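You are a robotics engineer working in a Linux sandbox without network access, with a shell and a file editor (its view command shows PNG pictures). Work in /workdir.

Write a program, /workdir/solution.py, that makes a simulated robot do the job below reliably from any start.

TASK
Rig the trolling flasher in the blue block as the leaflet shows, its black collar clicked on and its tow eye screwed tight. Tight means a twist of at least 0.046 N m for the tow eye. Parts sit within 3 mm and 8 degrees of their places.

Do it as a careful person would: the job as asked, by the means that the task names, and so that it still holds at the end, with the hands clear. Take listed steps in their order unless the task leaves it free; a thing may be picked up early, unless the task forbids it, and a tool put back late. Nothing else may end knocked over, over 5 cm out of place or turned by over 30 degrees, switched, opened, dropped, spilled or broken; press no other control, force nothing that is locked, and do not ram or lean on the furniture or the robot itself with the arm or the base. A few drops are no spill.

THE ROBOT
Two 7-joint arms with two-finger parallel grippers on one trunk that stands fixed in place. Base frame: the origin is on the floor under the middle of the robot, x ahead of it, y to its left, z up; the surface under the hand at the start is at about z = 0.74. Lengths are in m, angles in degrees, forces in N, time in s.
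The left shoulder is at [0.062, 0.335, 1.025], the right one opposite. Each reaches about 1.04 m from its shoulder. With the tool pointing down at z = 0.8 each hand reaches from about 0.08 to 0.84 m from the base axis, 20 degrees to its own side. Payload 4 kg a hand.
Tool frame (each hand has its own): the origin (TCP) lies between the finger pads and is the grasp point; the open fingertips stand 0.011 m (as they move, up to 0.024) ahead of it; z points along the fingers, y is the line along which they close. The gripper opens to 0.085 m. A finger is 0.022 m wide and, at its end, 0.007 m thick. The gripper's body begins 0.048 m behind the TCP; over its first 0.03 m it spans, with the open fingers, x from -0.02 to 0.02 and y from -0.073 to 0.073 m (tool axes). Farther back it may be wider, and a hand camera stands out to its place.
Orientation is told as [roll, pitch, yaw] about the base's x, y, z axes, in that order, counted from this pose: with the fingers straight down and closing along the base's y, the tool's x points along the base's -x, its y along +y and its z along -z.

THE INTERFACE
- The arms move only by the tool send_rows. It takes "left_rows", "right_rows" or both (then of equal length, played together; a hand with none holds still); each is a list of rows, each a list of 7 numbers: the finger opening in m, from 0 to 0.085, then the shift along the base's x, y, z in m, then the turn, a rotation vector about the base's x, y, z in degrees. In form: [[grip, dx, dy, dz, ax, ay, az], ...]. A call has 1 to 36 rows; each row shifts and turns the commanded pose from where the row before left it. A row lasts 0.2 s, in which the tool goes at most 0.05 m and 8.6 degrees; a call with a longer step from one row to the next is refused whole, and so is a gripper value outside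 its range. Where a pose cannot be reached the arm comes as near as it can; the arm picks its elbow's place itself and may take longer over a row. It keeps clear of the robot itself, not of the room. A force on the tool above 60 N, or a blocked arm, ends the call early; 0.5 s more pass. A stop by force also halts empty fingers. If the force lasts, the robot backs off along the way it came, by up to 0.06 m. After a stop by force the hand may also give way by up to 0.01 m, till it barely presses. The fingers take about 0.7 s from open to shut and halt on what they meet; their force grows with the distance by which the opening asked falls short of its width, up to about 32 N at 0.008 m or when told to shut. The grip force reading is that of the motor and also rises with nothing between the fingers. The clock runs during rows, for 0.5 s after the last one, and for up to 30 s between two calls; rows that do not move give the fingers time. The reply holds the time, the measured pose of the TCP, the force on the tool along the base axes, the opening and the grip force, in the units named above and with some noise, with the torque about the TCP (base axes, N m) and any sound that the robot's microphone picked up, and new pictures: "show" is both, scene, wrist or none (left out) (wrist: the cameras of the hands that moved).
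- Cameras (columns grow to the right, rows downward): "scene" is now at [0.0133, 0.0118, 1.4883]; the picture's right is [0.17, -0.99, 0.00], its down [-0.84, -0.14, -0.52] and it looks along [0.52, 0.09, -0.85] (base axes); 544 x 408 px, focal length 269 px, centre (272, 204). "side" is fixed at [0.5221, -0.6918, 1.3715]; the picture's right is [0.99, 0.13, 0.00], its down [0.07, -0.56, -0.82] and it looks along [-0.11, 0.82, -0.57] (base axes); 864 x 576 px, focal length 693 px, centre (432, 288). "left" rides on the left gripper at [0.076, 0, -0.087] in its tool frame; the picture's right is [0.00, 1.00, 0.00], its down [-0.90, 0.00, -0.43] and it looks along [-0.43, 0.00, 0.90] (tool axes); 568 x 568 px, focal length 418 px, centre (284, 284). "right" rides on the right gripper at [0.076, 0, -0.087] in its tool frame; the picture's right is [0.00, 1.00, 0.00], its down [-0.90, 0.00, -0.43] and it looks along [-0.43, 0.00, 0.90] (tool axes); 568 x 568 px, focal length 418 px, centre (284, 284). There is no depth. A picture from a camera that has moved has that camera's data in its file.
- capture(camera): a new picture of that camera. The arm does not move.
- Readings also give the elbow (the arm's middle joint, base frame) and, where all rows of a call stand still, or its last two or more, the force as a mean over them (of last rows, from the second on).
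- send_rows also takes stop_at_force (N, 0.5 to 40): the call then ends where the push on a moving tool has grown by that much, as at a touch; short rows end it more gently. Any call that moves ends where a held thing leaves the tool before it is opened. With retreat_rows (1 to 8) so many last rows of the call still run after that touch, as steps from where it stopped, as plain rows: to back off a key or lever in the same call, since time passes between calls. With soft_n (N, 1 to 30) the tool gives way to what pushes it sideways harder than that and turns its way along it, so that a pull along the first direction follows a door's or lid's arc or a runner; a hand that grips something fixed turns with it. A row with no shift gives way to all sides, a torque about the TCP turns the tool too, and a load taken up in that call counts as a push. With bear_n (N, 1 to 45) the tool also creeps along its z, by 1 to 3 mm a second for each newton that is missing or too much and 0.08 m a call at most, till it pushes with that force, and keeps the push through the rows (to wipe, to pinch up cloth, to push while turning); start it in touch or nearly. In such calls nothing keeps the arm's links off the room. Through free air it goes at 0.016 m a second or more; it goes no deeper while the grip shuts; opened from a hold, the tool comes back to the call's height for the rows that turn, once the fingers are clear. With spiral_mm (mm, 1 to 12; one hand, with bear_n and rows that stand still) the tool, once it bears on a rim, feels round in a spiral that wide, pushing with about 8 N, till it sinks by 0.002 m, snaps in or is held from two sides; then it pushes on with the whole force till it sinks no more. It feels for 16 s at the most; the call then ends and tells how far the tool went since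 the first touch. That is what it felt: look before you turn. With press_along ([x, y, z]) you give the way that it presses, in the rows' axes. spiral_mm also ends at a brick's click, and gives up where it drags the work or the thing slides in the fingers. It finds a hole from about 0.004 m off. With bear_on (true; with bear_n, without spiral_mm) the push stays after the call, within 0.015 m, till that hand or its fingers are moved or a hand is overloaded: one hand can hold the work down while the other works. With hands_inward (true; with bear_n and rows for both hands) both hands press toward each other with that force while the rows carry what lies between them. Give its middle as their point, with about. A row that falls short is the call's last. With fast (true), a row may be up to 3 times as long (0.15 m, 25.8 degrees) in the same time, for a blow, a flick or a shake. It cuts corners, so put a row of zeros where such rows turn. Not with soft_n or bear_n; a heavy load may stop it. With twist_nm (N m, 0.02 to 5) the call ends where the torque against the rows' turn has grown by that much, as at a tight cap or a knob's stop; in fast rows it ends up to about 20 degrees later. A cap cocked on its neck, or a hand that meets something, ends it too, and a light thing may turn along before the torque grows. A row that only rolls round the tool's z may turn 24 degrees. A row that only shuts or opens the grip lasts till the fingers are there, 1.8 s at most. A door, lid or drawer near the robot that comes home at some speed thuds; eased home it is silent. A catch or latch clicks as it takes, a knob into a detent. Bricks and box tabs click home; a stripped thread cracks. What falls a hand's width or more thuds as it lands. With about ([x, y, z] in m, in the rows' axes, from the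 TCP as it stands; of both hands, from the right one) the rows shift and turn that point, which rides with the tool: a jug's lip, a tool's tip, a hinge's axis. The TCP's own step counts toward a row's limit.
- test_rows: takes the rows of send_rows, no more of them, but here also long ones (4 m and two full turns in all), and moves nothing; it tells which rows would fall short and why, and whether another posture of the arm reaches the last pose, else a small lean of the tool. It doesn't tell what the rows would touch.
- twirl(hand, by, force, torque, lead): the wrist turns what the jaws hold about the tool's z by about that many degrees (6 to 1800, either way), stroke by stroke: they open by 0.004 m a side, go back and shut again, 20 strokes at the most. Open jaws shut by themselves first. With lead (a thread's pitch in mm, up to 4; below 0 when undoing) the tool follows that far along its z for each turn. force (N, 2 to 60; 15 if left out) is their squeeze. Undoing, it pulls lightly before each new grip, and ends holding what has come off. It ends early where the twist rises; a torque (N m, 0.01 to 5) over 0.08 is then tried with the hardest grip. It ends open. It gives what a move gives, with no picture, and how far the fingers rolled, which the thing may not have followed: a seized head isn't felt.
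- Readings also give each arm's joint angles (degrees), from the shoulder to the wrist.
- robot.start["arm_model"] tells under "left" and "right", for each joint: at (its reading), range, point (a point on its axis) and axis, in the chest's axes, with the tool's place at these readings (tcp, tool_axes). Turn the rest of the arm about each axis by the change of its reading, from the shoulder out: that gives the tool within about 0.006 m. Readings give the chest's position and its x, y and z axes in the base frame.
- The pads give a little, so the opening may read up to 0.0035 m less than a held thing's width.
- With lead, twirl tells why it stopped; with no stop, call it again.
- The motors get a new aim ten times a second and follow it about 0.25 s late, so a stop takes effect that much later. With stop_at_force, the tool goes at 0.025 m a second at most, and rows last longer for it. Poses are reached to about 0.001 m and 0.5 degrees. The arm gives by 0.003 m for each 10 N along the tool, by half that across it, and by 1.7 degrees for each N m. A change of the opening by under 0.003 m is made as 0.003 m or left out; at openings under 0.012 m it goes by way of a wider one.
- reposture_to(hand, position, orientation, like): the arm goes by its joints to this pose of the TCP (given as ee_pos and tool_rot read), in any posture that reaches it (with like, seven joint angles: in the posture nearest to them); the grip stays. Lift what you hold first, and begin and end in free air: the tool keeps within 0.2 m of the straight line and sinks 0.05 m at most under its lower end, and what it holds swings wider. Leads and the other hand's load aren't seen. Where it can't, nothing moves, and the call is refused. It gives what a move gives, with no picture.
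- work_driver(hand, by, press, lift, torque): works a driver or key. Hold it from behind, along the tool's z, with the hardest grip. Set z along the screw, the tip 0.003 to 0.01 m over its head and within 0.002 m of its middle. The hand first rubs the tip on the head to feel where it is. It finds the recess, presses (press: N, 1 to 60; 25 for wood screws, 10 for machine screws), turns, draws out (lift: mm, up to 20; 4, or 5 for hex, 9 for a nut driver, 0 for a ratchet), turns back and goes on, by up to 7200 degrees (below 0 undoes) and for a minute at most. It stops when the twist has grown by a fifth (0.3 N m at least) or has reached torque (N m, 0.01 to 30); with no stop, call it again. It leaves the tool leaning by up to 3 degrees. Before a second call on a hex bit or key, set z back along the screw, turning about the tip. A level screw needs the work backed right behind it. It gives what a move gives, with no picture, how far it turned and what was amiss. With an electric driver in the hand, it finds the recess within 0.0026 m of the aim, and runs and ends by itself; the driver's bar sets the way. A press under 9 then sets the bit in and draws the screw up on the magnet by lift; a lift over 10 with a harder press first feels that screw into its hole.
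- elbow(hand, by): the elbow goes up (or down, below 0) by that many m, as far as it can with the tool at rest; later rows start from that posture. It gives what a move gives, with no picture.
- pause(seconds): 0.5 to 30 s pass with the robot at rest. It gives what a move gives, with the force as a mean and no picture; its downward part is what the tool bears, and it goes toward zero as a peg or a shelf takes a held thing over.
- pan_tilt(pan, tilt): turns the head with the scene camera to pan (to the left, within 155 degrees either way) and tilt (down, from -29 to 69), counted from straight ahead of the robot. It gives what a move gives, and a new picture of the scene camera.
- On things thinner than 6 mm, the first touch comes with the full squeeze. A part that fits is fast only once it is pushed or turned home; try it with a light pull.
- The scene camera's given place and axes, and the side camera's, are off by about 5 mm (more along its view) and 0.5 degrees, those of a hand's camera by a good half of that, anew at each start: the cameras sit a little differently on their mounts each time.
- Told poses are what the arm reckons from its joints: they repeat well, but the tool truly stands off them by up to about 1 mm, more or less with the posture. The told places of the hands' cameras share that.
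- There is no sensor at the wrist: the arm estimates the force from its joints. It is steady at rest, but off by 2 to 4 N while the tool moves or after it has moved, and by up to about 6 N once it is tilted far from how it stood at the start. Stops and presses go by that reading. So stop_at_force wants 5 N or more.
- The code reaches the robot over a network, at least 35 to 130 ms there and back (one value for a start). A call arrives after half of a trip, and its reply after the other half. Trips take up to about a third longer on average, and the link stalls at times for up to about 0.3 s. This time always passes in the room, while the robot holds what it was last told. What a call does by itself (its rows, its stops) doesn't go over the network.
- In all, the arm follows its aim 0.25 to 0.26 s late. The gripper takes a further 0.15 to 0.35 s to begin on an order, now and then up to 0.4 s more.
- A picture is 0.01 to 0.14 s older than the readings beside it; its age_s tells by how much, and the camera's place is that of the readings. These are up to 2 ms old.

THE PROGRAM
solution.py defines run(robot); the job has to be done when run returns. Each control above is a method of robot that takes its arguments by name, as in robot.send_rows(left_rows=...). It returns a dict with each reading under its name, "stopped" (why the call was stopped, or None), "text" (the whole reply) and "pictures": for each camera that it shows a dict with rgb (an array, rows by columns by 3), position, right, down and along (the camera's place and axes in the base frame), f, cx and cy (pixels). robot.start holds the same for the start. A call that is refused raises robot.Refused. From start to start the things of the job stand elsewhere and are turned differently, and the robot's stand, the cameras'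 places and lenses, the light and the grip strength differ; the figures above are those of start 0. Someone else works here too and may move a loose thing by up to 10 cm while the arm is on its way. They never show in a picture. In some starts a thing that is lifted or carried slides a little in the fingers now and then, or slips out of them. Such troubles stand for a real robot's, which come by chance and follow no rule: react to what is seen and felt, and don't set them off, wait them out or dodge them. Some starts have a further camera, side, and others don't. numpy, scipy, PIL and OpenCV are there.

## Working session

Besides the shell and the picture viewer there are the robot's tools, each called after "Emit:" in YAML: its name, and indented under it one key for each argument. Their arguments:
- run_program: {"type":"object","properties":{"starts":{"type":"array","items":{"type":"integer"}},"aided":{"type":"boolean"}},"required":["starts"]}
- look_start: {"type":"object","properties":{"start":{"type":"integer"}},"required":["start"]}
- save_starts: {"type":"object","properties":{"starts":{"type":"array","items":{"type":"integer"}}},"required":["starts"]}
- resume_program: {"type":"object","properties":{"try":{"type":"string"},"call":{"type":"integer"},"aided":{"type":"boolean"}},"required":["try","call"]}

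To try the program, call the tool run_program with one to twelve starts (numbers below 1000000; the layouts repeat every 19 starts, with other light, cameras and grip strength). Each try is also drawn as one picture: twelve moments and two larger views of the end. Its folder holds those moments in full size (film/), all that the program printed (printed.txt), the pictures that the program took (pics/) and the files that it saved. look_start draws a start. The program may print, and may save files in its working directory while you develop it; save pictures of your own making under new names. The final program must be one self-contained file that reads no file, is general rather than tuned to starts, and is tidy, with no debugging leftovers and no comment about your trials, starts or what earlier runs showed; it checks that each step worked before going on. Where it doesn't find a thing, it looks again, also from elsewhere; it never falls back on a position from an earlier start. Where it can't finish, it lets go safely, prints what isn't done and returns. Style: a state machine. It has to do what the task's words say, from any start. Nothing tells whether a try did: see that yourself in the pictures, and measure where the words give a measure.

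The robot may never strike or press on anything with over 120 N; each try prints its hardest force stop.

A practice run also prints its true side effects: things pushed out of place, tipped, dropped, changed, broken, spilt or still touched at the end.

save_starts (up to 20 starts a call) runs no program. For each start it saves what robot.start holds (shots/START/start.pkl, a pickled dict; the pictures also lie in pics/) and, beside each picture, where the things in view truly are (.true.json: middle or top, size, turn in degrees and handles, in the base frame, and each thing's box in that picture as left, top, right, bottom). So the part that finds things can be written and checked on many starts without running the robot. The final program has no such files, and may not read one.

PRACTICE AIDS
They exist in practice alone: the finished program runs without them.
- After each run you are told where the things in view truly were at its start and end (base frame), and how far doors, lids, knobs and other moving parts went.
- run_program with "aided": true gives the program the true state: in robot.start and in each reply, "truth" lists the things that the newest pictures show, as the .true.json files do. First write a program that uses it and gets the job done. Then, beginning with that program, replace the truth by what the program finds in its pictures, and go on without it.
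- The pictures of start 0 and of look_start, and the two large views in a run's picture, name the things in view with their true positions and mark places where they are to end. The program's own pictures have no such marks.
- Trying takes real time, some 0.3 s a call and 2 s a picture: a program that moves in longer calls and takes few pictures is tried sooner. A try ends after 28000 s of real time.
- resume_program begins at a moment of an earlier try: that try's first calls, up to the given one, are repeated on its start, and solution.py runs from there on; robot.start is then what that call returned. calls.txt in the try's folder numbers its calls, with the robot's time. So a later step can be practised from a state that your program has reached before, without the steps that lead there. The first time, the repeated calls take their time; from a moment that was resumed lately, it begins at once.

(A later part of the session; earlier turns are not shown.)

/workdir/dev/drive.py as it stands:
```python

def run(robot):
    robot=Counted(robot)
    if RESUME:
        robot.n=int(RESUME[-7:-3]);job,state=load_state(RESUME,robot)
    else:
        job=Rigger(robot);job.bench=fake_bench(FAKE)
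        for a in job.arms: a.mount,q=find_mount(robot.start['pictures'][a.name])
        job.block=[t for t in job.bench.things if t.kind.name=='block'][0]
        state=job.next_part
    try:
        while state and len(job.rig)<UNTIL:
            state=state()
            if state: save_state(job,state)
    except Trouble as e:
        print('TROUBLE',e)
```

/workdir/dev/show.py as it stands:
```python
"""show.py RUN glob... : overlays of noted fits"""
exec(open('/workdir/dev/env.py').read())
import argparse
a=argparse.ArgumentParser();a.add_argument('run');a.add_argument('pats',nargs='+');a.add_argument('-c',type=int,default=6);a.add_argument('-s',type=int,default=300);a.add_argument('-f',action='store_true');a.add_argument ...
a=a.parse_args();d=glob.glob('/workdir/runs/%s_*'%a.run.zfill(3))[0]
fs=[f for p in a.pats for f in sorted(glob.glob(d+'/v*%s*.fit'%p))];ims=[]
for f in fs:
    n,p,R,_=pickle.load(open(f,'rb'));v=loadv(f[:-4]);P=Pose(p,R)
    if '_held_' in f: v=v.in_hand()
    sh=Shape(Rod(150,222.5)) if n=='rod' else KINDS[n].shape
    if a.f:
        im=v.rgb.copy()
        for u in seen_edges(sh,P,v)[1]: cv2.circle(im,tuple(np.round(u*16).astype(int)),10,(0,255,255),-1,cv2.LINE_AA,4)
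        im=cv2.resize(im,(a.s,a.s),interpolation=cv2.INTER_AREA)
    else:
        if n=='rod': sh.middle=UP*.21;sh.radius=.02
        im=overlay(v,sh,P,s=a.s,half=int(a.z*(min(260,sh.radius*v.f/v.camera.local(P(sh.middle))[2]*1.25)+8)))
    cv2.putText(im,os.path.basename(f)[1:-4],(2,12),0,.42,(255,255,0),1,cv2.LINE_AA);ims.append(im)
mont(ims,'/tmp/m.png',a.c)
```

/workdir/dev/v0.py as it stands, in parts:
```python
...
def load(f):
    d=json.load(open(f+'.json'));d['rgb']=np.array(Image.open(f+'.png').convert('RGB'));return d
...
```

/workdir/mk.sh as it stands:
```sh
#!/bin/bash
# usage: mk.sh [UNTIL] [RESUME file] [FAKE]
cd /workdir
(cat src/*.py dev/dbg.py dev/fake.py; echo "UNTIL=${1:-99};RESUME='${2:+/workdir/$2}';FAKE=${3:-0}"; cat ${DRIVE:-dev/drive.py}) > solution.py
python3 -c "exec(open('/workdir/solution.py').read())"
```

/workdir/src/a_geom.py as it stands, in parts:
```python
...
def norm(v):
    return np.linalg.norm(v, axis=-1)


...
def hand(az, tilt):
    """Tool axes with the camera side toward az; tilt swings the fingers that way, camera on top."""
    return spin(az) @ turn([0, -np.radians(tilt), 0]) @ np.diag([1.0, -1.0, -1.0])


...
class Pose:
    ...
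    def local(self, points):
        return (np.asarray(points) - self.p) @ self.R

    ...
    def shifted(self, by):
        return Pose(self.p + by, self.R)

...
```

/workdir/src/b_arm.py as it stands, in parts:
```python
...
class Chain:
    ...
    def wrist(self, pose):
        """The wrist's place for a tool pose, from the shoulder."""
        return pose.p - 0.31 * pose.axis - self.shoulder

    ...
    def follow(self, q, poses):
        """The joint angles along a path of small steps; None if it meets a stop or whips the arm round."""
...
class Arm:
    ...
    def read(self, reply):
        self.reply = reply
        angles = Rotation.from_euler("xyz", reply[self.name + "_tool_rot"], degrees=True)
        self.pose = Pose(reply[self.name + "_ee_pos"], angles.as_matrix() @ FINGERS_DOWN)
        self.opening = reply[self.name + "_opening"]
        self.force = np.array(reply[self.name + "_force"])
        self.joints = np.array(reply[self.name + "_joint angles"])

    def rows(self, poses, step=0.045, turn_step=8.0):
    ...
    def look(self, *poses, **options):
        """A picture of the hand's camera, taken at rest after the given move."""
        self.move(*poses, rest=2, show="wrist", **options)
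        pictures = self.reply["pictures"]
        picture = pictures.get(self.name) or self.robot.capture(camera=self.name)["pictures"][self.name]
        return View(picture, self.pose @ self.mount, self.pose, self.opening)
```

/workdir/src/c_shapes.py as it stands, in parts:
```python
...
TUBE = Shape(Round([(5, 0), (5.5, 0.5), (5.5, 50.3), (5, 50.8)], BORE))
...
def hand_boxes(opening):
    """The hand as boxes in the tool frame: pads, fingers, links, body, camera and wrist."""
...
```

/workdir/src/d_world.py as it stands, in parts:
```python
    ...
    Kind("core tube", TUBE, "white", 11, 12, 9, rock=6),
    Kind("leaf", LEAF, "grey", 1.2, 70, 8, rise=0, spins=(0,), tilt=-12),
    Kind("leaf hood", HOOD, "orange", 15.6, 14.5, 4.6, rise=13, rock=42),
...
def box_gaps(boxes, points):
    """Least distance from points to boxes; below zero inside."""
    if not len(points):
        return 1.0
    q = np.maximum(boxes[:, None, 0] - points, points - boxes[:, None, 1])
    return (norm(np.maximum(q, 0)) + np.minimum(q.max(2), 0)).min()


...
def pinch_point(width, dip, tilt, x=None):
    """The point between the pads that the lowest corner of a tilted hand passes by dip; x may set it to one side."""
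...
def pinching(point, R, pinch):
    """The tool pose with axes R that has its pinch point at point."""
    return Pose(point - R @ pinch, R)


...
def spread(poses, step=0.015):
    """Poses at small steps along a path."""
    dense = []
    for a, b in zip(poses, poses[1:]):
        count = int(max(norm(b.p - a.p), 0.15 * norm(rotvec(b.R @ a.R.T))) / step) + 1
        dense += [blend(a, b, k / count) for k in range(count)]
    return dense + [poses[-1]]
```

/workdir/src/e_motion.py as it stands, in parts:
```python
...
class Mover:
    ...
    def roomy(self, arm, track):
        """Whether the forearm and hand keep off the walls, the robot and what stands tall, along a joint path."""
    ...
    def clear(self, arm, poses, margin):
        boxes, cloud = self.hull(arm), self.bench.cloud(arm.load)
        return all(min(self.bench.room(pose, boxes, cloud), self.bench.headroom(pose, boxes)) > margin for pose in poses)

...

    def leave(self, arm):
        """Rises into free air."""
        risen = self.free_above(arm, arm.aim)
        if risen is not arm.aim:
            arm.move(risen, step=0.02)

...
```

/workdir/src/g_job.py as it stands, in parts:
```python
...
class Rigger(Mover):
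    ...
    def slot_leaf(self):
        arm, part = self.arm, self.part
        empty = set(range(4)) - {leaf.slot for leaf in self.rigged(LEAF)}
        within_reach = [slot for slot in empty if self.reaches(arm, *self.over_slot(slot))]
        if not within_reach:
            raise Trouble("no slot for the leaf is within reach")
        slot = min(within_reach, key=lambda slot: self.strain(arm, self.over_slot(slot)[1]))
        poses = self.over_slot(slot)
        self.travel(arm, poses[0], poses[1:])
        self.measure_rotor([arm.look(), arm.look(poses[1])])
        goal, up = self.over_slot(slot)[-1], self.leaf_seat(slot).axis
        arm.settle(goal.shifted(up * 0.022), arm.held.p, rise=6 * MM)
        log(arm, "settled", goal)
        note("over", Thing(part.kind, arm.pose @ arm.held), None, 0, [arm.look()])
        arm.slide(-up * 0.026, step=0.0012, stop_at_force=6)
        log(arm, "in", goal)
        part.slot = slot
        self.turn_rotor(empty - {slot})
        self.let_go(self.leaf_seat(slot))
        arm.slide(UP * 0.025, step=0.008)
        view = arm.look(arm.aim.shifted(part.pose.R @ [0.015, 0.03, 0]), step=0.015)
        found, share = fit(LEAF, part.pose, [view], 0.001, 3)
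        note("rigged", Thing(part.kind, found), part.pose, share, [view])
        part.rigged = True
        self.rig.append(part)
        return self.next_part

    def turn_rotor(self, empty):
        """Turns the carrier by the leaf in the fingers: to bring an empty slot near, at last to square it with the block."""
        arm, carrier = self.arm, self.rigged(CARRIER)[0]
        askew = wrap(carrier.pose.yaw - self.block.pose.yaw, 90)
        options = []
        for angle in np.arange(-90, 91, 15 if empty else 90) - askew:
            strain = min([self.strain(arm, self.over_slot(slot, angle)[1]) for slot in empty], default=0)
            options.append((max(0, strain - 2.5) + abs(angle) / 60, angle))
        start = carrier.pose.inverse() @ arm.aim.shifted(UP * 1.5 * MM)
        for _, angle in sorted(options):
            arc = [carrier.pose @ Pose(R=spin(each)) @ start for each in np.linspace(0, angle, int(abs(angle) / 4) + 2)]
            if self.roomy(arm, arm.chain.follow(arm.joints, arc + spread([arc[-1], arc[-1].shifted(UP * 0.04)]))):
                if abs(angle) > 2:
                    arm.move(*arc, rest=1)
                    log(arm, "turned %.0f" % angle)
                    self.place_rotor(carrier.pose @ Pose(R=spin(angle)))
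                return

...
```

```bash
cd /workdir; python3 - <<'E'
s=open('src/e_motion.py').read()
s=s.replace('''    def leave(self, arm):''','''    def glance(self, arm, *steps):
        """A picture from the first of some nearby places that the hand can get to, else from where it is."""
        for step in steps:
            path = spread([arm.aim, arm.aim.shifted(step)])
            if norm(arm.chain.wrist(path[-1])) < 0.722 and self.roomy(arm, arm.chain.follow(arm.joints, path)):
                if self.clear(arm, path[-1:], 0.004):
                    return arm.look(path[-1], step=0.015)
        return arm.look()

    def leave(self, arm):''')
open('src/e_motion.py','w').write(s)
s=open('src/g_job.py').read()
s=s.replace('''        view = arm.look(arm.aim.shifted(part.pose.R @ [0.015, 0.03, 0]), step=0.015)
''','''        view = self.glance(arm, part.pose.R @ [0.012, 0.03, 0], part.pose.R @ [0.012, -0.03, 0])
''')
s=s.replace("options.append((max(0, strain - 2.5) + abs(angle) / 60, angle))","options.append((max(0, strain - 1.5) + abs(angle) / 90, angle))")
open('src/g_job.py','w').write(s)
E
python3 - <<'E'
exec(open('/workdir/dev/env.py').read())
for tilt in (-4,-6,-9,-12):
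    tool=pinching(np.array([0.022,0,0.843+0.07]),hand(0,tilt),pinch_point(0.0012,0.008,tilt))
    rod=np.c_[np.zeros((50,2)),np.linspace(.926,.9845,50)]
    tube=TUBE.cloud+[0,0,.874]
    print(tilt,box_gaps(hand_boxes(0.013),tool.local(rod))-.002,box_gaps(hand_boxes(0.013),tool.local(tube)),box_gaps(hand_boxes(0.0012),tool.local(tube)))
E
python3 dev/kinsim.py 0 & python3 dev/kinsim.py 9 15; wait; ./mk.sh 18
```

```text
-4 0.004292188161474903 0.0067290810240853045 0.00473266734788572
-6 0.006442541546262713 0.0064225800003564525 0.004322299525894444
-9 0.0076402193654234365 0.006108674040165806 0.0037985431966809334
-12 0.008997632047838237 0.005300191666742919 0.002933190296965777
0 16s hops 152 | shaft: l(-89,-31) in l(-89,57) | keel we: r(19,51) >r(69,51) | green b: l(-92,52) >l(-69,52) | star bu: r(28,52) >r(0,51) | disc st: l(-89,51) >l(-89,52) | collar: r(89,51) >r(0,51) | red bea: r(93,51) >r(0,51) | leaf ca: r(11,52) >r(75,51) | core tu: r(0,51) >r(0,51) | leaf: r(0,-11) in r(-89,-11) | leaf: r(0,-11) in r(-179,-11) turned -60 r(120,-12) | leaf: r(0,-11) in r(-59,-11) turned -75 r(-134,-11) | leaf: r(0,-11) in r(-44,-11) turned 45 r(0,-12) | leaf ho: r(100,51) >r(10,51) | red bea: l(92,-7) set down l(7,61) l(-7,51) >l(-69,52) | nose co: l(-89,51) >l(-69,52) | green b: 
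  TROUBLE no way to take the green bead in approach
9 18s hops 156 | shaft: l(-89,-31) in l(-89,57) | keel we: l(-92,51) >l(-69,52) | green b: r(2,0) set down r(42,-1) r(-2,51) >r(-10,51) | star bu: r(35,52) >r(-10,51) | disc st: r(0,51) >r(0,51) | collar: l(-89,51) >l(-69,52) | red bea: r(79,52) >r(-10,51) | leaf ca: r(-4,51) >r(15,51) | core tu: r(0,51) >r(-10,51) | leaf: r(0,-11) in r(-90,-11) | leaf: r(0,-11) in r(-179,-11) turned 15 r(-165,-11) | leaf: r(0,-11) in r(105,-12) turned -75 r(30,-12) | leaf: r(0,-11) in r(-59,-11) turned -30 r(-89,-11) | leaf ho: l(-27,51) >l(-69,52) | red bea: r(2,0) set down r(42,-2) r(-2,52) >r(-10,51) | nose co: l(-89,51) >l(-69,52) | green b: r(30,52) >r(-10,51) | tow eye: l(-6,-7) set down l(2,61) r(2,0) on tip r(29,0)
15 19s hops 169 | shaft: r(-89,-31) in r(90,57) | keel we: r(92,51) >r(-10,51) | green b: l(-92,52) >l(-79,52) | star bu: r(73,51) >r(-10,51) | disc st: r(0,51) >r(0,51) | collar: l(-29,52) >l(-79,52) | red bea: l(-78,51) >l(-79,52) | leaf ca: l(-72,51) >l(-74,52) | core tu: l(0,51) >l(-79,52) | leaf: r(0,-11) in r(-90,-11) | leaf: r(0,-11) in r(90,-12) | leaf: r(0,-11) in r(-179,-11) turned -45 r(135,-12) | leaf: r(0,-11) in r(-44,-11) turned 45 r(0,-12) | leaf ho: l(-99,52) >l(-79,52) | red bea: l(10,51) >l(-79,52) | nose co: l(-89,51) >l(-79,52) | green b: r(84,51) >r(-10,51) | tow eye: r(-15,-7) set down r(41,-5) l(-138,-7) set down l(0,61) r(0,0) on tip r(25,0)
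```

```bash
cd /workdir; sed -i 's/spins=(0,), tilt=-12)/spins=(0,), tilt=-8)/' src/d_world.py; ./mk.sh 18
```

```text
(no output)
```

Emit:
run_program:
  starts: [0]
  aided: true

```text
start 0: the program ran to its end; ended at 1063 s after 505 calls; force stops 0; side effects: none; picture: runs/014_start0/film.png
truly, at the start (base frame, m): keel weight middle [0.462, 0.298, 0.766], turned -41.0 degrees; green rig bead middle [0.575, 0.446, 0.746], turned -15.0 degrees; star bush middle [0.433, 0.359, 0.767], turned -77.0 degrees; disc star middle [0.54, 0.35, 0.779], turned -90.0 degrees; red rig bead middle [0.397, 0.446, 0.746], turned -178.0 degrees; leaf carrier middle [0.536, 0.213, 0.775], turned -64.0 degrees; core tube middle [0.575, -0.065, 0.783], turned -90.0 degrees; rotor leaf middle [0.561, -0.125, 0.804], turned 0.0 degrees; rotor leaf middle [0.561, -0.17, 0.804], turned 0.0 degrees; rotor leaf middle [0.561, -0.215, 0.804], turned 0.0 degrees; rotor leaf middle [0.561, -0.26, 0.804], turned 0.0 degrees; leaf hood middle [0.34, 0.059, 0.767], turned -125.0 degrees; red rig bead middle [0.416, -0.028, 0.763], turned 78.0 degrees; nose cone middle [0.39, -0.16, 0.766], turned -90.0 degrees; green rig bead middle [0.619, -0.07, 0.763], turned 88.0 degrees; flasher shaft middle [0.45, 0.074, 0.772], turned 0.0 degrees
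truly, at the end (base frame, m): keel weight middle [0.526, 0.06, 0.795], turned -49.0 degrees; star bush middle [0.526, 0.06, 0.822], turned -105.0 degrees; disc star middle [0.527, 0.06, 0.821], turned 0.0 degrees; leaf carrier middle [0.527, 0.06, 0.857], turned -90.0 degrees; core tube middle [0.528, 0.06, 0.9], turned 180.0 degrees; rotor leaf middle [0.551, 0.06, 0.884], turned 0.0 degrees; rotor leaf middle [0.529, 0.038, 0.884], turned -90.0 degrees; rotor leaf middle [0.529, 0.082, 0.884], turned 90.0 degrees; rotor leaf middle [0.507, 0.06, 0.885], turned 180.0 degrees; leaf hood middle [0.529, 0.06, 0.929], turned 134.0 degrees; red rig bead middle [0.527, 0.06, 0.835], turned -30.0 degrees; nose cone middle [0.529, 0.06, 0.956], turned 10.0 degrees; green rig bead middle [0.526, 0.06, 0.808], turned 105.0 degrees; flasher shaft middle [0.528, 0.06, 0.873], turned -90.0 degrees; star collar middle [0.527, 0.061, 0.828], turned 157.0 degrees; tow eye middle [0.603, -0.163, 0.764], turned -115.0 degrees
.0 [0.5274 0.0716 0.9634] [-70  52] F [0.2, -0.6, 2.0] o 0.0132 elb 1.40 [ 1.2 -0.5  2.8] stopped in row 15 (left hand): the force on the tool chang 
== ck 471 draw_back 14 red bead
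#086 rigged red bead [0.53   0.0608 0.944 ] lean 1.3 yaw 34.7 d [ 0.2 -0.1  1.2] rot [-0.1  0.   0. ] share 0.70
== ck 473 next_part 15 red bead
== ck 473 approach 15 nose cone
    [reposture_to left] [-6.0, 16.0, -2.0, 110.0, -63.0, 58.0, 112.0]
    [reposture_to left] [32.0, 18.0, -8.0, 108.0, -69.0, 39.0, 102.0]
    [reposture_to left] [35.0, 31.0, -4.0, 114.0, -92.0, 41.0, 132.0]
    [reposture_to left] [38.0, 44.0, 1.0, 119.0, -114.0, 44.0, 160.0]
#087 located nose cone [ 0.3903 -0.1598  0.7617] lean 0.6 yaw -90.0 d [ 0.3  0.2 -0.4] rot [-0.6  0.1  0. ] share 0.77
== ck 480 take 15 nose cone
    shut l t 1020.9 [ 0.3907 -0.1473  0.7817] [-90  53] F [1.3, -2.0, 1.2] o 0.0188 elb 1.28 [ 0.4  0.4 -0.5]  
#088 held nose cone [-0.008  0.     0.022] lean 128.8 yaw 0.1 d [ 0.3  0.  -0.1] rot [-0.1  0.9 -0.1] share 0.79
== ck 486 thread 15 nose cone
    [reposture_to left] [39.0, 41.0, 0.0, 116.0, -80.0, 45.0, 112.0]
    [reposture_to left] [43.0, 35.0, 1.0, 117.0, -51.0, 46.0, 67.0]
    [reposture_to left] [46.0, 30.0, -0.0, 117.0, -20.0, 48.0, 20.0]
    [reposture_to left] [51.0, 24.0, 1.0, 118.0, 9.0, 48.0, -25.0]
    [reposture_to left] [55.0, 19.0, 2.0, 119.0, 38.0, 48.0, -70.0]
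    [reposture_to left] [57.0, 13.0, -1.0, 119.0, 68.0, 50.0, -116.0]
#089 shaft rod [0.5296 0.0601 0.9845] lean 1.1 yaw 90.2 d [ 4.1 -0.2 -0. ] rot [ 0.   1.1 -0. ] share 0.74
#090 held nose cone [-0.008  -0.      0.0226] lean 130.9 yaw 0.1 d [ 0.  -0.   0.6] rot [0.1 2.1 0.1] share 0.87
    settled l t 1049.8 [0.5183 0.0581 1.0132] [10 48] F [-1.1, -1.9, 1.0] o 0.0188 elb 1.42 [-0.3  0.1  0.1]  
    entered l t 1052.8 [0.5181 0.0574 0.995 ] [10 48] F [-0.4, -1.4, 0.1] o 0.0188 elb 1.41 [-0.2 -0.6 -0.1]  
#091 entered nose cone [0.5295 0.0595 0.974 ] lean 0.9 yaw 10.0  share 0.00
    near seat l t 1054.8 [0.5183 0.0576 0.9873] [10 48] F [0.0, -0.5, -0.5] o 0.0188 elb 1.41 [ 0.5 -0.4 14.8]  
    seat l t 1058.9 [0.5185 0.0576 0.9738] [10 48] F [-0.5, -0.6, 0.1] o 0.0188 elb 1.41 [ 0.7 -0.4  1.3] stopped in row 17 (left hand): the force on the tool chang 
== ck 503 draw_back 15 nose cone
#092 rigged nose cone [0.5291 0.0597 0.9516] lean 1.2 yaw 10.1 d [ 0.  -0.4  0.2] rot [-0.2  0.3  0. ] share 0.79
== ck 505 next_part 16 nose cone
== ck 505 approach 16 green bead
TROUBLE no way to take the green bead
```

```bash
cd /workdir; grep -v "reposture_to [lr]\|== ck" runs/014_start0/printed.txt | cut -c1-170 | sed 's/stopped in row.*/STOP/' | awk '/located leaf carrier/{f=1} f' | head -100; grep -c REFUSED runs/014_start0/printed.txt
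```

```text
#041 located leaf carrier [0.5353 0.2129 0.7851] lean 0.8 yaw -63.7 d [-0.7 -0.1 -0.9] rot [0.4 0.7 0.3] share 0.65
    shut r t 512.6 [0.5239 0.2105 0.8027] [11 51] F [1.8, 0.2, 2.0] o 0.0144 elb 1.25 [-0.2 -0.  -0.1]  
#042 held leaf carrier [-0.0062 -0.0001  0.0202] lean 129.4 yaw 79.7 d [ 0.2 -0.1  0.1] rot [ 0.2  1.  -0.8] share 0.53
#043 shaft rod [0.5295 0.0595 0.9844] lean 1.1 yaw 90.2 d [ 4.  -0.8 -0. ] rot [ 0.2  1.1 -0. ] share 0.93
#044 held leaf carrier [-0.0062 -0.0005  0.0202] lean 129.0 yaw 78.9 d [ 0.  -0.5 -0.1] rot [-0.6 -0.4 -0.9] share 0.56
    settled r t 543.5 [0.5285 0.0476 1.0338] [74 51] F [3.3, 0.6, 3.7] o 0.0144 elb 1.41 [ 0.2 -0.1 -0.1]  
    entered r t 546.5 [0.5286 0.0476 1.0159] [74 51] F [1.3, 0.0, 4.3] o 0.0144 elb 1.40 [ 0.6 -0.1 -0. ]  
#045 entered leaf carrier [0.5306 0.0592 0.9984] lean 1.1 yaw 0.3  share 0.00
    near seat r t 552.9 [0.5257 0.0477 0.9008] [74 51] F [2.6, -0.6, 3.1] o 0.0144 elb 1.35 [ 0.2 -0.5 15.3]  
    seat r t 557.3 [0.5256 0.0481 0.885 ] [75 51] F [2.3, -1.6, 3.7] o 0.0144 elb 1.35 [ 0.1 -0.1 -0.5] STOP
#046 rigged leaf carrier [0.5277 0.0597 0.8669] lean 1.6 yaw 0.1 d [ 0.3 -0.1 -1.2] rot [-0.6  0.8 -0.4] share 0.66
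#047 located core tube [ 0.5743 -0.065   0.7701] lean 0.1 yaw -90.0 d [-0.7  0.   0.5] rot [ 0.  -0.1 -0. ] share 0.91
    shut r t 593.8 [ 0.5634 -0.0651  0.7847] [ 0 52] F [0.2, -0.5, 2.3] o 0.0108 elb 1.28 [ 0.4 -0.1  0. ]  
#048 held core tube [-0.0049 -0.      0.0181] lean 127.7 yaw 89.9 d [-0.1 -0.   0.6] rot [-0.1 -0.3 -0.1] share 0.86
#049 shaft rod [0.5293 0.0602 0.9845] lean 1.0 yaw 90.2 d [ 3.8 -0.  -0. ] rot [0. 1. 0.] share 0.92
#050 held core tube [-0.0053  0.      0.0186] lean 127.5 yaw 90.0 d [-0.4  0.   0.5] rot [ 0.1 -0.2  0.1] share 0.92
    settled r t 608.8 [0.5184 0.0605 1.0166] [ 0 52] F [0.9, 1.8, 0.9] o 0.0108 elb 1.40 [-0.1  0.3  0.4]  
    entered r t 611.8 [0.5181 0.0603 0.9982] [ 0 52] F [1.3, 0.6, 2.7] o 0.0108 elb 1.39 [-0.1  0.1  0. ]  
#051 entered core tube [0.5294 0.0603 0.9825] lean 0.9 yaw -90.1  share 0.00
    near seat r t 616.9 [0.5168 0.0602 0.9166] [ 0 52] F [1.3, 0.7, 3.0] o 0.0108 elb 1.36 [ 0.3 -0.  14.8]  
    seat r t 621.1 [0.5165 0.0605 0.901 ] [ 0 52] F [0.0, 0.9, 3.2] o 0.0108 elb 1.35 [ 0.   0.3 -0.8] STOP
#052 rigged core tube [0.5276 0.0602 0.8864] lean 1.3 yaw -90.1 d [-0.2 -0.   0.3] rot [-0.2  0.4  0.1] share 0.83
#053 located leaf [ 0.56   -0.2607  0.8347] lean 0.4 yaw 0.5 d [-1.  -0.7  0.7] rot [-0.  -0.4  0.5] share 0.75
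    shut r t 646.4 [ 0.561  -0.2606  0.8523] [ 1 -8] F [1.3, 0.3, 1.5] o 0.0012 elb 1.33 [-0.1  0.1  0.2]  
#054 held leaf [0.0013 0.     0.0176] lean 172.1 yaw 0.0 d [0. 0. 0.] rot [0. 0. 0.] share 0.00
#055 rotor leaf carrier [0.5278 0.0605 0.8675] lean 1.2 yaw -0.1 d [ 0.4  0.7 -0.5] rot [-0.1  0.4 -0.6] share 0.61
    settled r t 664.1 [0.53   0.037  0.9521] [-90  -8] F [1.4, -0.8, 3.3] o 0.0012 elb 1.34 [ 1.  -0.2 22.1]  
#056 over leaf [0.5297 0.0381 0.9345] lean 1.4 yaw -90.2  share 0.00
    in r t 669.9 [0.5296 0.0363 0.9319] [-90  -8] F [0.8, -0.3, 4.9] o 0.0012 elb 1.34 [ 0.6 -0.9  1.9] STOP
#057 rigged leaf [0.5296 0.0388 0.9129] lean 2.2 yaw -92.6 d [0.9 0.5 0.5] rot [ 0.7  0.7 -2.5] share 0.79
#058 located leaf [ 0.5595 -0.2158  0.834 ] lean 0.3 yaw 0.5 d [-1.5 -0.8 -0. ] rot [-0.1 -0.3  0.5] share 0.77
    shut r t 694.7 [ 0.5605 -0.2155  0.8509] [ 0 -8] F [-0.8, 0.7, 2.4] o 0.0012 elb 1.33 [-0.   0.2 -0.4]  
#059 held leaf [0.0013 0.     0.0169] lean 171.9 yaw -0.0 d [0. 0. 0.] rot [0. 0. 0.] share 0.00
#060 rotor leaf carrier [0.528  0.0606 0.8673] lean 2.1 yaw 0.6 d [ 0.2  0.1 -0.2] rot [-0.8  0.8  0.7] share 0.56
    settled r t 714.1 [0.5081 0.0616 0.9518] [-180   -6] F [1.3, 0.0, 3.4] o 0.0012 elb 1.35 [ 1.   0.5 21.8]  
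#061 over leaf [0.5086 0.0613 0.9349] lean 2.2 yaw -179.7  share 0.00
    in r t 720.2 [0.5072 0.0619 0.931 ] [-180   -6] F [0.9, 1.1, 3.3] o 0.0012 elb 1.34 [0.1 0.8 1. ] STOP
    turned -75 r t 725.0 [0.5257 0.0837 0.9317] [105  -8] F [-1.8, 0.4, 0.7] o 0.0012 elb 1.27   
#062 rigged leaf [0.5255 0.08   0.9135] lean 3.8 yaw 102.4 d [ 1.7 -2.3  1.3] rot [ 1.7  1.5 -2.8] share 0.90
#063 located leaf [ 0.5601 -0.1707  0.835 ] lean 0.5 yaw 0.4 d [-0.9 -0.7  1. ] rot [-0.  -0.5  0.4] share 0.72
    shut r t 747.3 [ 0.5614 -0.1706  0.8526] [ 0 -8] F [-1.0, -0.1, 0.7] o 0.0012 elb 1.32 [0.3 0.1 0.2]  
#064 held leaf [0.001  0.     0.0176] lean 172.0 yaw -0.0 d [0. 0. 0.] rot [0. 0. 0.] share 0.00
#065 rotor leaf carrier [0.5279 0.0604 0.8672] lean 2.2 yaw -76.0 d [-0.1 -0.2 -0.2] rot [ 0.4  0.1 -1.1] share 0.56
    settled r t 763.2 [0.5369 0.0379 0.9507] [-76  -8] F [0.9, -0.4, 1.8] o 0.0012 elb 1.33 [ 1.  -0.  21.1]  
#066 over leaf [0.5359 0.0393 0.9331] lean 2.1 yaw -76.0  share 0.00
    in r t 768.9 [0.5371 0.0377 0.932 ] [-76  -8] F [-0.2, -2.5, 3.3] o 0.0012 elb 1.33 [ 1.2 -0.2  2.4] STOP
    turned -59 r t 772.9 [0.5144 0.0438 0.9346] [-135   -6] F [1.2, -0.4, 1.8] o 0.0012 elb 1.35   
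#067 rigged leaf [0.5153 0.0456 0.9134] lean 2.5 yaw -137.7 d [1.2 0.6 0.6] rot [-0.6  0.3 -2.9] share 0.77
#068 located leaf [ 0.5603 -0.1258  0.835 ] lean 0.4 yaw 1.9 d [-0.7 -0.8  1. ] rot [ 0.3 -0.3  1.9] share 0.65
    shut r t 798.6 [ 0.5618 -0.1256  0.8526] [ 2 -8] F [0.5, -0.4, 1.7] o 0.0012 elb 1.31 [0.5 0.3 0.3]  
#069 held leaf [0.0008 0.     0.0177] lean 172.1 yaw -0.1 d [0. 0. 0.] rot [0. 0. 0.] share 0.00
#070 rotor leaf carrier [0.5272 0.0603 0.8674] lean 1.6 yaw -132.9 d [-0.6 -0.1  0.2] rot [ 0.1 -0.6  1.9] share 0.55
    settled r t 810.5 [0.547  0.0448 0.9512] [-43  -9] F [-0.4, 0.1, 1.9] o 0.0012 elb 1.30 [ 0.7  0.4 21.6]  
#071 over leaf [0.5453 0.0458 0.9336] lean 1.8 yaw -43.2  share 0.00
    in r t 816.3 [0.5474 0.0445 0.9314] [-43  -9] F [-0.3, 0.6, 3.7] o 0.0012 elb 1.29 [1.1 0.1 1.8] STOP
    turned 43 r t 819.6 [0.5528 0.0612 0.9329] [  0 -10] F [0.2, -0.4, 2.6] o 0.0012 elb 1.25   
#072 rigged leaf [0.5485 0.0611 0.9129] lean 0.4 yaw 3.9 d [-2.   0.6  1.1] rot [ 0.  -1.8  3.8] share 0.88
#073 located leaf hood [0.3398 0.0585 0.7716] lean 0.0 yaw -123.6 d [-0.2 -0.5 -0.4] rot [-0.  -0.   1.4] share 0.76
    shut r t 855.1 [0.3426 0.0467 0.7899] [101  52] F [0.8, -1.5, 4.2] o 0.0156 elb 1.29 [ 0.5 -0.3 -0.7]  
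#074 held leaf hood [-0.0072 -0.0002  0.021 ] lean 128.2 yaw -121.8 d [-0.2 -0.2  0.2] rot [-0.1  0.2 -0.2] share 0.71
#075 shaft rod [0.5293 0.0605 0.9845] lean 1.0 yaw 90.2 d [ 3.8  0.2 -0. ] rot [-0.1  1.   0. ] share 0.85
#076 held leaf hood [-0.0074 -0.      0.0213] lean 127.9 yaw -121.5 d [-0.3 -0.   0.3] rot [ 0.1 -0.3  0.1] share 0.76
    settled r t 882.8 [0.5179 0.0608 1.0221] [ 0 51] F [0.6, 1.2, 1.8] o 0.0156 elb 1.40 [-0.   0.2 -0. ]  
    entered r t 886.0 [0.5182 0.0603 1.004 ] [ 0 51] F [0.7, -0.2, 2.0] o 0.0156 elb 1.40 [ 0.6 -0.2 -0.1]  
#077 entered leaf hood [0.5301 0.0603 0.9848] lean 1.1 yaw 135.1  share 0.00
    near seat r t 889.0 [0.517  0.0606 0.973 ] [ 0 51] F [0.1, 0.0, 2.7] o 0.0156 elb 1.38 [ 0.2  0.1 14.5]  
    seat r t 893.2 [0.5173 0.0605 0.9535] [ 0 51] F [0.1, -0.6, 1.9] o 0.0156 elb 1.38 [ 0.5  0.  -5. ]  
#078 rigged leaf hood [0.5286 0.0602 0.9351] lean 0.4 yaw 135.0 d [-0.1 -0.2 -4.3] rot [ 0.4 -0.9 -0.1] share 0.62
#079 located red bead [0.3973 0.4455 0.7469] lean 90.7 yaw -178.8 d [ 0.3 -0.5  0.9] rot [-0.7  0.  -0.8] share 0.77
    shut l t 921.5 [0.3968 0.4556 0.7676] [91 -9] F [-0.2, -1.1, 2.2] o 0.0124 elb 1.36 [-0.3 -0.1  0.5]  
#080 held red bead [-0.0064 -0.      0.0218] lean 97.8 yaw -89.8 d [ 0.5 -0.  -0.1] rot [-0.  -0.2 -0. ] share 0.85
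    set down l t 941.4 [ 0.4802 -0.0601  0.7804] [ 8 62] F [0.1, -0.2, 1.2] o 0.0124 elb 1.23 [-0.2  0.2  0. ] STOP
#081 located red bead [ 0.4941 -0.0585  0.7632] lean 0.4 yaw 97.8 d [-2.3 -0.7  0.2] rot [ 0.2 -0.4  0. ] share 0.77
    shut l t 957.3 [ 0.4818 -0.0574  0.782 ] [-7 52] F [-0.4, -1.3, 0.4] o 0.0132 elb 1.28 [-0.4 -0.3 -0.4]  
#082 held red bead [-0.0071  0.      0.0207] lean 127.9 yaw -99.2 d [ 0.2  0.  -0.6] rot [-0.1 -0.3 -0.1] share 0.92
#083 shaft rod [0.5306 0.061  0.9844] lean 1.4 yaw 90.2 d [ 5.1  0.7 -0.1] rot [-0.2  1.4  0. ] share 0.89
#084 held red bead [-0.0068 -0.      0.0203] lean 127.8 yaw -99.2 d [ 0.4 -0.  -0.4] rot [ 0.  -0.1  0. ] share 0.93
    settled l t 986.0 [0.5278 0.0721 1.0112] [-70  52] F [1.8, -1.0, 1.6] o 0.0132 elb 1.41 [ 0.4 -0.1 -0. ]  
    entered l t 988.9 [0.5273 0.0728 0.9932] [-70  52] F [1.2, -1.1, 0.6] o 0.0132 elb 1.41 [ 0.4  0.6 -0. ]  
#085 entered red bead [0.5309 0.0616 0.9753] lean 1.6 yaw 34.8  share 0.00
    near seat l t 991.4 [0.5264 0.0726 0.976 ] [-70  52] F [2.1, -0.8, 0.2] o 0.0132 elb 1.40 [ 0.2  0.5 15.4]  
    seat l t 995.0 [0.5274 0.0716 0.9634] [-70  52] F [0.2, -0.6, 2.0] o 0.0132 elb 1.40 [ 1.2 -0.5  2.8] STOP
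#086 rigged red bead [0.53   0.0608 0.944 ] lean 1.3 yaw 34.7 d [ 0.2 -0.1  1.2] rot [-0.1  0.   0. ] share 0.70
#087 located nose cone [ 0.3903 -0.1598  0.7617] lean 0.6 yaw -90.0 d [ 0.3  0.2 -0.4] rot [-0.6  0.1  0. ] share 0.77
    shut l t 1020.9 [ 0.3907 -0.1473  0.7817] [-90  53] F [1.3, -2.0, 1.2] o 0.0188 elb 1.28 [ 0.4  0.4 -0.5]  
#088 held nose cone [-0.008  0.     0.022] lean 128.8 yaw 0.1 d [ 0.3  0.  -0.1] rot [-0.1  0.9 -0.1] share 0.79
#089 shaft rod [0.5296 0.0601 0.9845] lean 1.1 yaw 90.2 d [ 4.1 -0.2 -0. ] rot [ 0.   1.1 -0. ] share 0.74
#090 held nose cone [-0.008  -0.      0.0226] lean 130.9 yaw 0.1 d [ 0.  -0.   0.6] rot [0.1 2.1 0.1] share 0.87
    settled l t 1049.8 [0.5183 0.0581 1.0132] [10 48] F [-1.1, -1.9, 1.0] o 0.0188 elb 1.42 [-0.3  0.1  0.1]  
    entered l t 1052.8 [0.5181 0.0574 0.995 ] [10 48] F [-0.4, -1.4, 0.1] o 0.0188 elb 1.41 [-0.2 -0.6 -0.1]  
#091 entered nose cone [0.5295 0.0595 0.974 ] lean 0.9 yaw 10.0  share 0.00
    near seat l t 1054.8 [0.5183 0.0576 0.9873] [10 48] F [0.0, -0.5, -0.5] o 0.0188 elb 1.41 [ 0.5 -0.4 14.8]  
    seat l t 1058.9 [0.5185 0.0576 0.9738] [10 48] F [-0.5, -0.6, 0.1] o 0.0188 elb 1.41 [ 0.7 -0.4  1.3] STOP
#092 rigged nose cone [0.5291 0.0597 0.9516] lean 1.2 yaw 10.1 d [ 0.  -0.4  0.2] rot [-0.2  0.3  0. ] share 0.79
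TROUBLE no way to take the green bead
0
```

```bash
cd /workdir
python3 - <<'E'
import collections
L=[l.split() for l in open('/workdir/runs/014_start0/calls.txt') if l[0].isdigit()]
T=collections.Counter();n=collections.Counter();last=0
for a in L:
    t=float(a[1]);T[a[3]]+=t-last;n[a[3]]+=1;last=t
print(T,n)
import pickle,numpy as np
f=open('/workdir/runs/014_start0/moves.log','rb');last=None;rows=[]
try:
    while 1:
        k,kind,kw,r=pickle.load(f)
        if kind=='reposture_to' and last:
            h=kw['hand'];d=abs(np.array(r[h+'_joint angles'])-last[h+'_joint angles']);rows.append((d.max(),d.argmax(),r['t']-last['t'],np.linalg.norm(np.array(r[h+'_ee_pos'])-last[h+'_ee_pos'])))
        last=r
except EOFError: pass
print(np.round(rows[:40],2).tolist())
E
ls -la --time-style=full-iso runs/014_start0 | awk '{print $7,$9}' | grep ck_ | awk 'NR%8==0'; ls runs/014_start0/pics | wc -l; du -sh runs; df -h /workdir | tail -1; ls runs/014_start0/film
```

```text
Counter({'send_rows': 625.8000000000002, 'reposture_to': 437.4999999999998}) Counter({'send_rows': 351, 'reposture_to': 154})
[[45.0, 6.0, 3.1, 0.15], [46.5, 6.0, 3.0, 0.15], [43.5, 6.0, 3.1, 0.09], [44.6, 6.0, 3.0, 0.09], [43.8, 6.0, 3.0, 0.1], [44.3, 6.0, 3.0, 0.11], [8.1, 5.0, 1.8, 0.07], [35.8, 6.0, 2.8, 0.09], [32.9, 6.0, 2.4, 0.06], [35.7, 6.0, 2.6, 0.13], [3.5, 6.0, 0.9, 0.02], [49.1, 6.0, 4.0, 0.15], [49.2, 6.0, 3.2, 0.18], [50.8, 6.0, 3.4, 0.24], [38.1, 6.0, 2.7, 0.22], [38.0, 6.0, 2.7, 0.27], [38.2, 6.0, 2.9, 0.37], [11.6, 6.0, 1.4, 0.07], [34.0, 1.0, 2.5, 0.28], [29.1, 6.0, 3.6, 0.12], [28.3, 6.0, 2.3, 0.1], [35.3, 6.0, 2.5, 0.23], [35.0, 6.0, 2.5, 0.17], [33.8, 6.0, 2.5, 0.15], [36.6, 6.0, 2.7, 0.23], [36.7, 6.0, 2.7, 0.19], [36.7, 6.0, 2.6, 0.17], [15.2, 6.0, 1.6, 0.13], [37.0, 3.0, 2.4, 0.21], [30.3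, 6.0, 2.9, 0.13], [42.5, 6.0, 3.0, 0.12], [42.2, 6.0, 2.9, 0.14], [43.2, 6.0, 2.9, 0.2], [39.8, 6.0, 2.9, 0.24], [39.6, 6.0, 2.7, 0.31], [39.0, 6.0, 2.8, 0.43], [28.4, 1.0, 2.5, 0.32], [35.8, 6.0, 3.0, 0.19], [36.1, 6.0, 2.6, 0.22], [35.9, 6.0, 2.6, 0.17]]
00:51:41.601319037 ck_0058.st
00:54:41.067138611 ck_0121.st
00:58:34.099836569 ck_0191.st
01:03:34.017316096 ck_0256.st
01:07:25.364975229 ck_0313.st
01:14:24.312818523 ck_0375.st
01:18:39.826259681 ck_0446.st
01:22:25.286482172 ck_0505.st
234
498M	runs
/dev/vda        252G  2.0G   80G   3% /
00_0s.png
01_35s.png
02_74s.png
03_123s.png
04_174s.png
05_250s.png
06_347s.png
07_481s.png
08_631s.png
09_779s.png
10_913s.png
11_1063s.png
```

View /workdir/runs/014_start0/film.png

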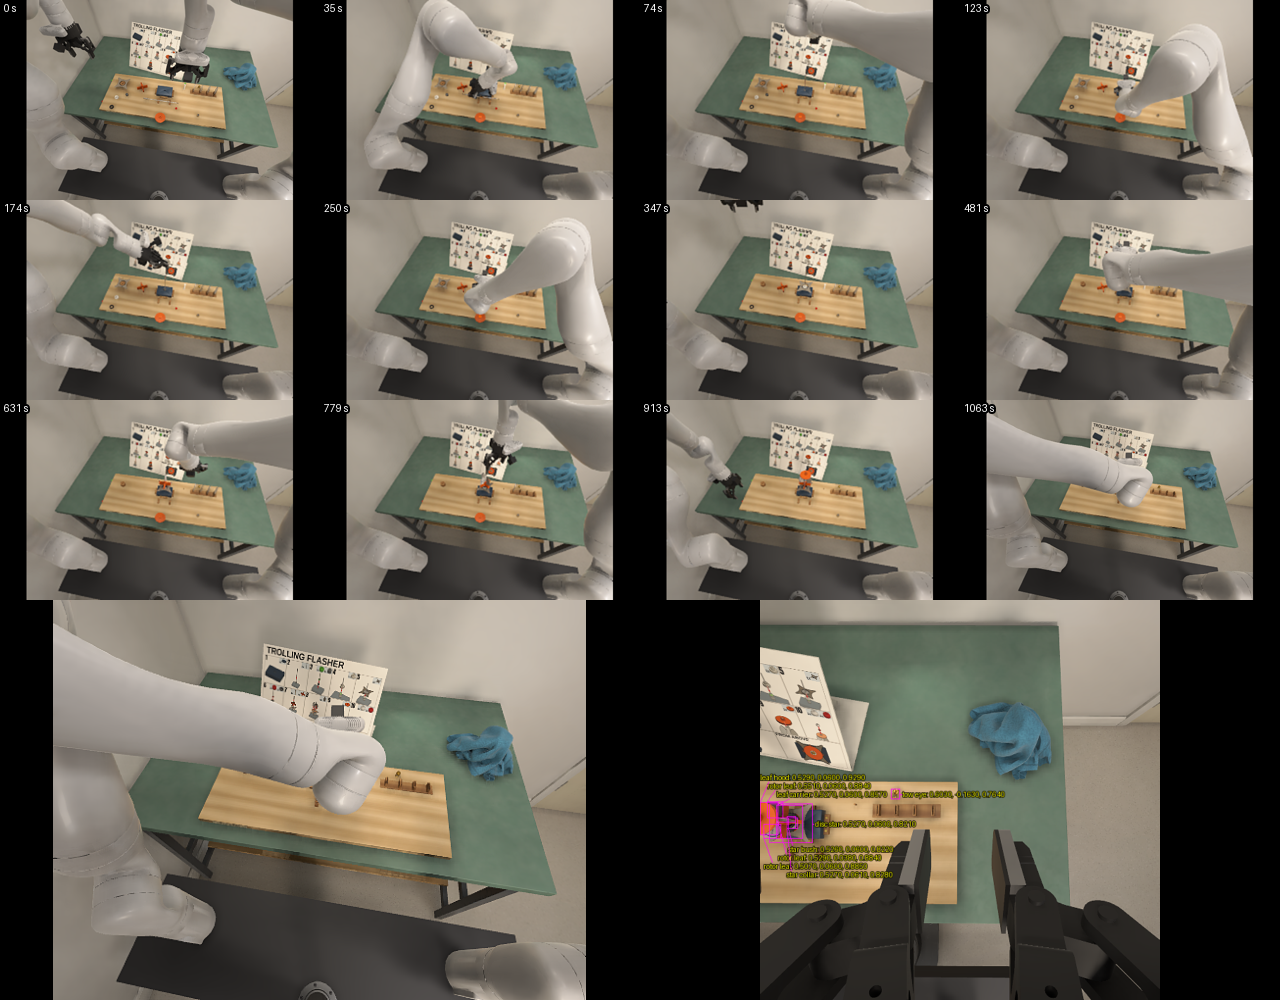

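```bash
cd /workdir; grep -v "reposture_to [lr]\|== ck" runs/014_start0/printed.txt | cut -c1-250 | sed 's/stopped in row [0-9]* ([a-z ]*): the force on the tool chang/STOP/' | awk '/located disc star/{f=1} /located leaf carrier/{f=0} f' ; grep -h "pressed\|rigged collar" runs/0{09,10,11}_start0/printed.txt | cut -c1-250; grep "== ck" runs/014_start0/printed.txt | sed -n 20,28p;  python3 dev/show.py 14 rigged_collar rigged_red rigged_leafh rigged_nose -c 5 -s 360 -z 1.8
```

```text
#023 located disc star [0.5409 0.3505 0.7777] lean 1.0 yaw -90.0 d [ 0.9  0.5 -1.3] rot [ 0.9 -0.3 -0. ] share 0.72
    shut l t 290.0 [0.5412 0.357  0.7921] [-90  51] F [0.7, -1.5, 1.1] o 0.0604 elb 1.24 [ 0.3 -0.2  0.3]  
#024 held disc star [-0.0075  0.0002  0.0145] lean 130.1 yaw -0.3 d [-0.4  0.2  0.4] rot [0.7 2.2 0.3] share 0.72
#025 shaft rod [0.5294 0.0593 0.9844] lean 1.1 yaw 90.2 d [ 3.9 -1.  -0. ] rot [0.2 1.  0. ] share 0.89
#026 held disc star [-0.0083  0.0001  0.0155] lean 130.7 yaw -0.5 d [-0.8  0.1  1. ] rot [0.9 0.6 0.8] share 0.81
    settled l t 318.2 [0.5238 0.0599 1.0053] [ 0 48] F [-2.1, -1.6, -0.7] o 0.0604 elb 1.43 [ 0.2  0.1 -0.3]  
    entered l t 321.2 [0.524  0.0598 0.9876] [ 0 48] F [-1.6, -0.2, -0.3] o 0.0604 elb 1.42 [ 0.7 -0.1  0. ]  
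#027 entered disc star [0.5301 0.0592 0.9711] lean 1.0 yaw 0.4  share 0.00
    near seat l t 328.2 [0.5206 0.06   0.8522] [ 0 48] F [-0.6, -0.7, 0.6] o 0.0604 elb 1.36 [ 0.1 -0.6 14.4]  
    seat l t 332.4 [0.521  0.0597 0.8351] [ 0 49] F [-1.8, -1.3, 3.7] o 0.0604 elb 1.35 [ 0.5 -0.9 -2.7]  
#028 rigged disc star [0.5269 0.0592 0.8207] lean 0.8 yaw 0.4 d [ 0.3 -0.8 -0.6] rot [-0.8 -0.2  0. ] share 0.73
#029 located collar [0.3607 0.3656 0.7623] lean 0.5 yaw 0.8 d [-0.3 -0.4  0.1] rot [-0.5  0.1  0.8] share 0.82
    shut r t 369.3 [0.3608 0.3546 0.7826] [91 52] F [3.0, -0.6, 4.9] o 0.026 elb 1.24 [-0.1  0.3  0.1]  
#030 held collar [-0.0091 -0.      0.0211] lean 129.0 yaw 89.9 d [-0.  -0.  -0.2] rot [0.  1.1 0. ] share 0.94
#031 shaft rod [0.5294 0.0599 0.9845] lean 1.0 yaw 90.2 d [ 3.9 -0.3 -0. ] rot [0.1 1.  0. ] share 0.92
#032 held collar [-0.0091  0.      0.021 ] lean 128.0 yaw 89.7 d [ 0.  0. -0.] rot [-0.1 -0.9 -0.1] share 0.91
    settled r t 395.5 [0.519  0.06   1.0132] [ 0 51] F [0.8, 1.6, 1.9] o 0.026 elb 1.40 [-0.1  0.2  0.3]  
    entered r t 398.7 [0.5193 0.06   0.9947] [ 0 51] F [0.8, 0.1, 1.7] o 0.026 elb 1.39 [ 0.5  0.1 -0.2]  
#033 entered collar [0.5298 0.0601 0.9744] lean 1.3 yaw -90.0  share 0.00
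    near seat r t 405.8 [0.5173 0.0597 0.8623] [ 0 51] F [0.2, 1.0, 2.4] o 0.026 elb 1.33 [ 1.2 -0.4 15.9]  
    seat r t 408.6 [0.5169 0.0604 0.8543] [ 0 51] F [-0.4, 0.7, 2.7] o 0.026 elb 1.32 [0.8 0.3 7.9] stopped in row 11 (right hand): the force on the tool chan 
    pressed r t 411.9 [0.5183 0.0607 0.8499] [ 0 52] F [-2.6, -0.9, 19.3] o 0.026 elb 1.32 [2.2 0.6 3.5]  
#034 rigged collar [0.5265 0.0601 0.826 ] lean 0.7 yaw -90.2 d [-0.1 -0.1 -0.1] rot [0.1 0.1 0. ] share 0.51
#035 located red bead [ 0.4158 -0.0284  0.763 ] lean 0.6 yaw 78.0 d [-0.2 -0.4 -0. ] rot [ 0.5 -0.3  0. ] share 0.72
    shut r t 450.5 [ 0.4162 -0.0404  0.782 ] [93 52] F [2.7, -1.0, 3.3] o 0.0128 elb 1.28 [-0.1 -0.1 -0.2]  
#036 held red bead [-0.0076  0.      0.0209] lean 126.5 yaw 24.5 d [ 0.1  0.  -0.2] rot [ 0.  -1.5  0. ] share 0.75
#037 shaft rod [0.5296 0.0601 0.9844] lean 1.1 yaw 90.2 d [ 4.1 -0.2 -0. ] rot [0.1 1.1 0. ] share 0.89
#038 held red bead [-0.0079  0.      0.021 ] lean 127.5 yaw 24.1 d [-0.2  0.   0.1] rot [0.2 0.9 0.2] share 0.91
    settled r t 481.3 [0.5186 0.0599 1.0125] [ 0 51] F [0.3, 1.4, 2.6] o 0.0128 elb 1.40 [ 0.1 -0.3 -0.2]  
    entered r t 484.3 [0.5185 0.0602 0.9943] [ 0 51] F [0.5, 1.2, 2.7] o 0.0128 elb 1.39 [ 0.4 -0.  -0.4]  
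#039 entered red bead [0.53   0.0601 0.975 ] lean 1.2 yaw -15.1  share 0.00
    near seat r t 491.1 [0.516  0.0605 0.8694] [ 0 51] F [-1.3, 2.6, 1.7] o 0.0128 elb 1.33 [ 0.6  0.2 15.1]  
    seat r t 494.1 [0.5155 0.0602 0.862 ] [ 0 52] F [-0.5, 2.3, 2.1] o 0.0128 elb 1.33 [ 0.1 -0.1  7.7] stopped in row 12 (right hand): the force on the tool chan 
#040 rigged red bead [0.5271 0.0603 0.8367] lean 1.1 yaw -15.3 d [0.2 0.1 1.6] rot [0.  0.1 0. ] share 0.49
    pressed r t 371.6 [0.5166 0.058  0.8471] [20 50] F [-0.6, -1.3, 26.1] o 0.0252 elb 1.33 [ 2.2  1.7 -3.3]  heard: snap | hardest press of base, trunk or arm so far: 63 N | stops so far: 2
#033 rigged collar [0.5245 0.0603 0.8242] lean 2.2 yaw -25.2 d [-0.1  0.4 -2. ] rot [ 0.  -0.2  0. ] share 0.61
== ck 123 next_part 4 star bush
== ck 123 approach 4 disc star
== ck 133 take 4 disc star
== ck 138 thread 4 disc star
== ck 156 draw_back 4 disc star
== ck 158 next_part 5 disc star
== ck 158 approach 5 collar
== ck 169 take 5 collar
== ck 174 thread 5 collar
```

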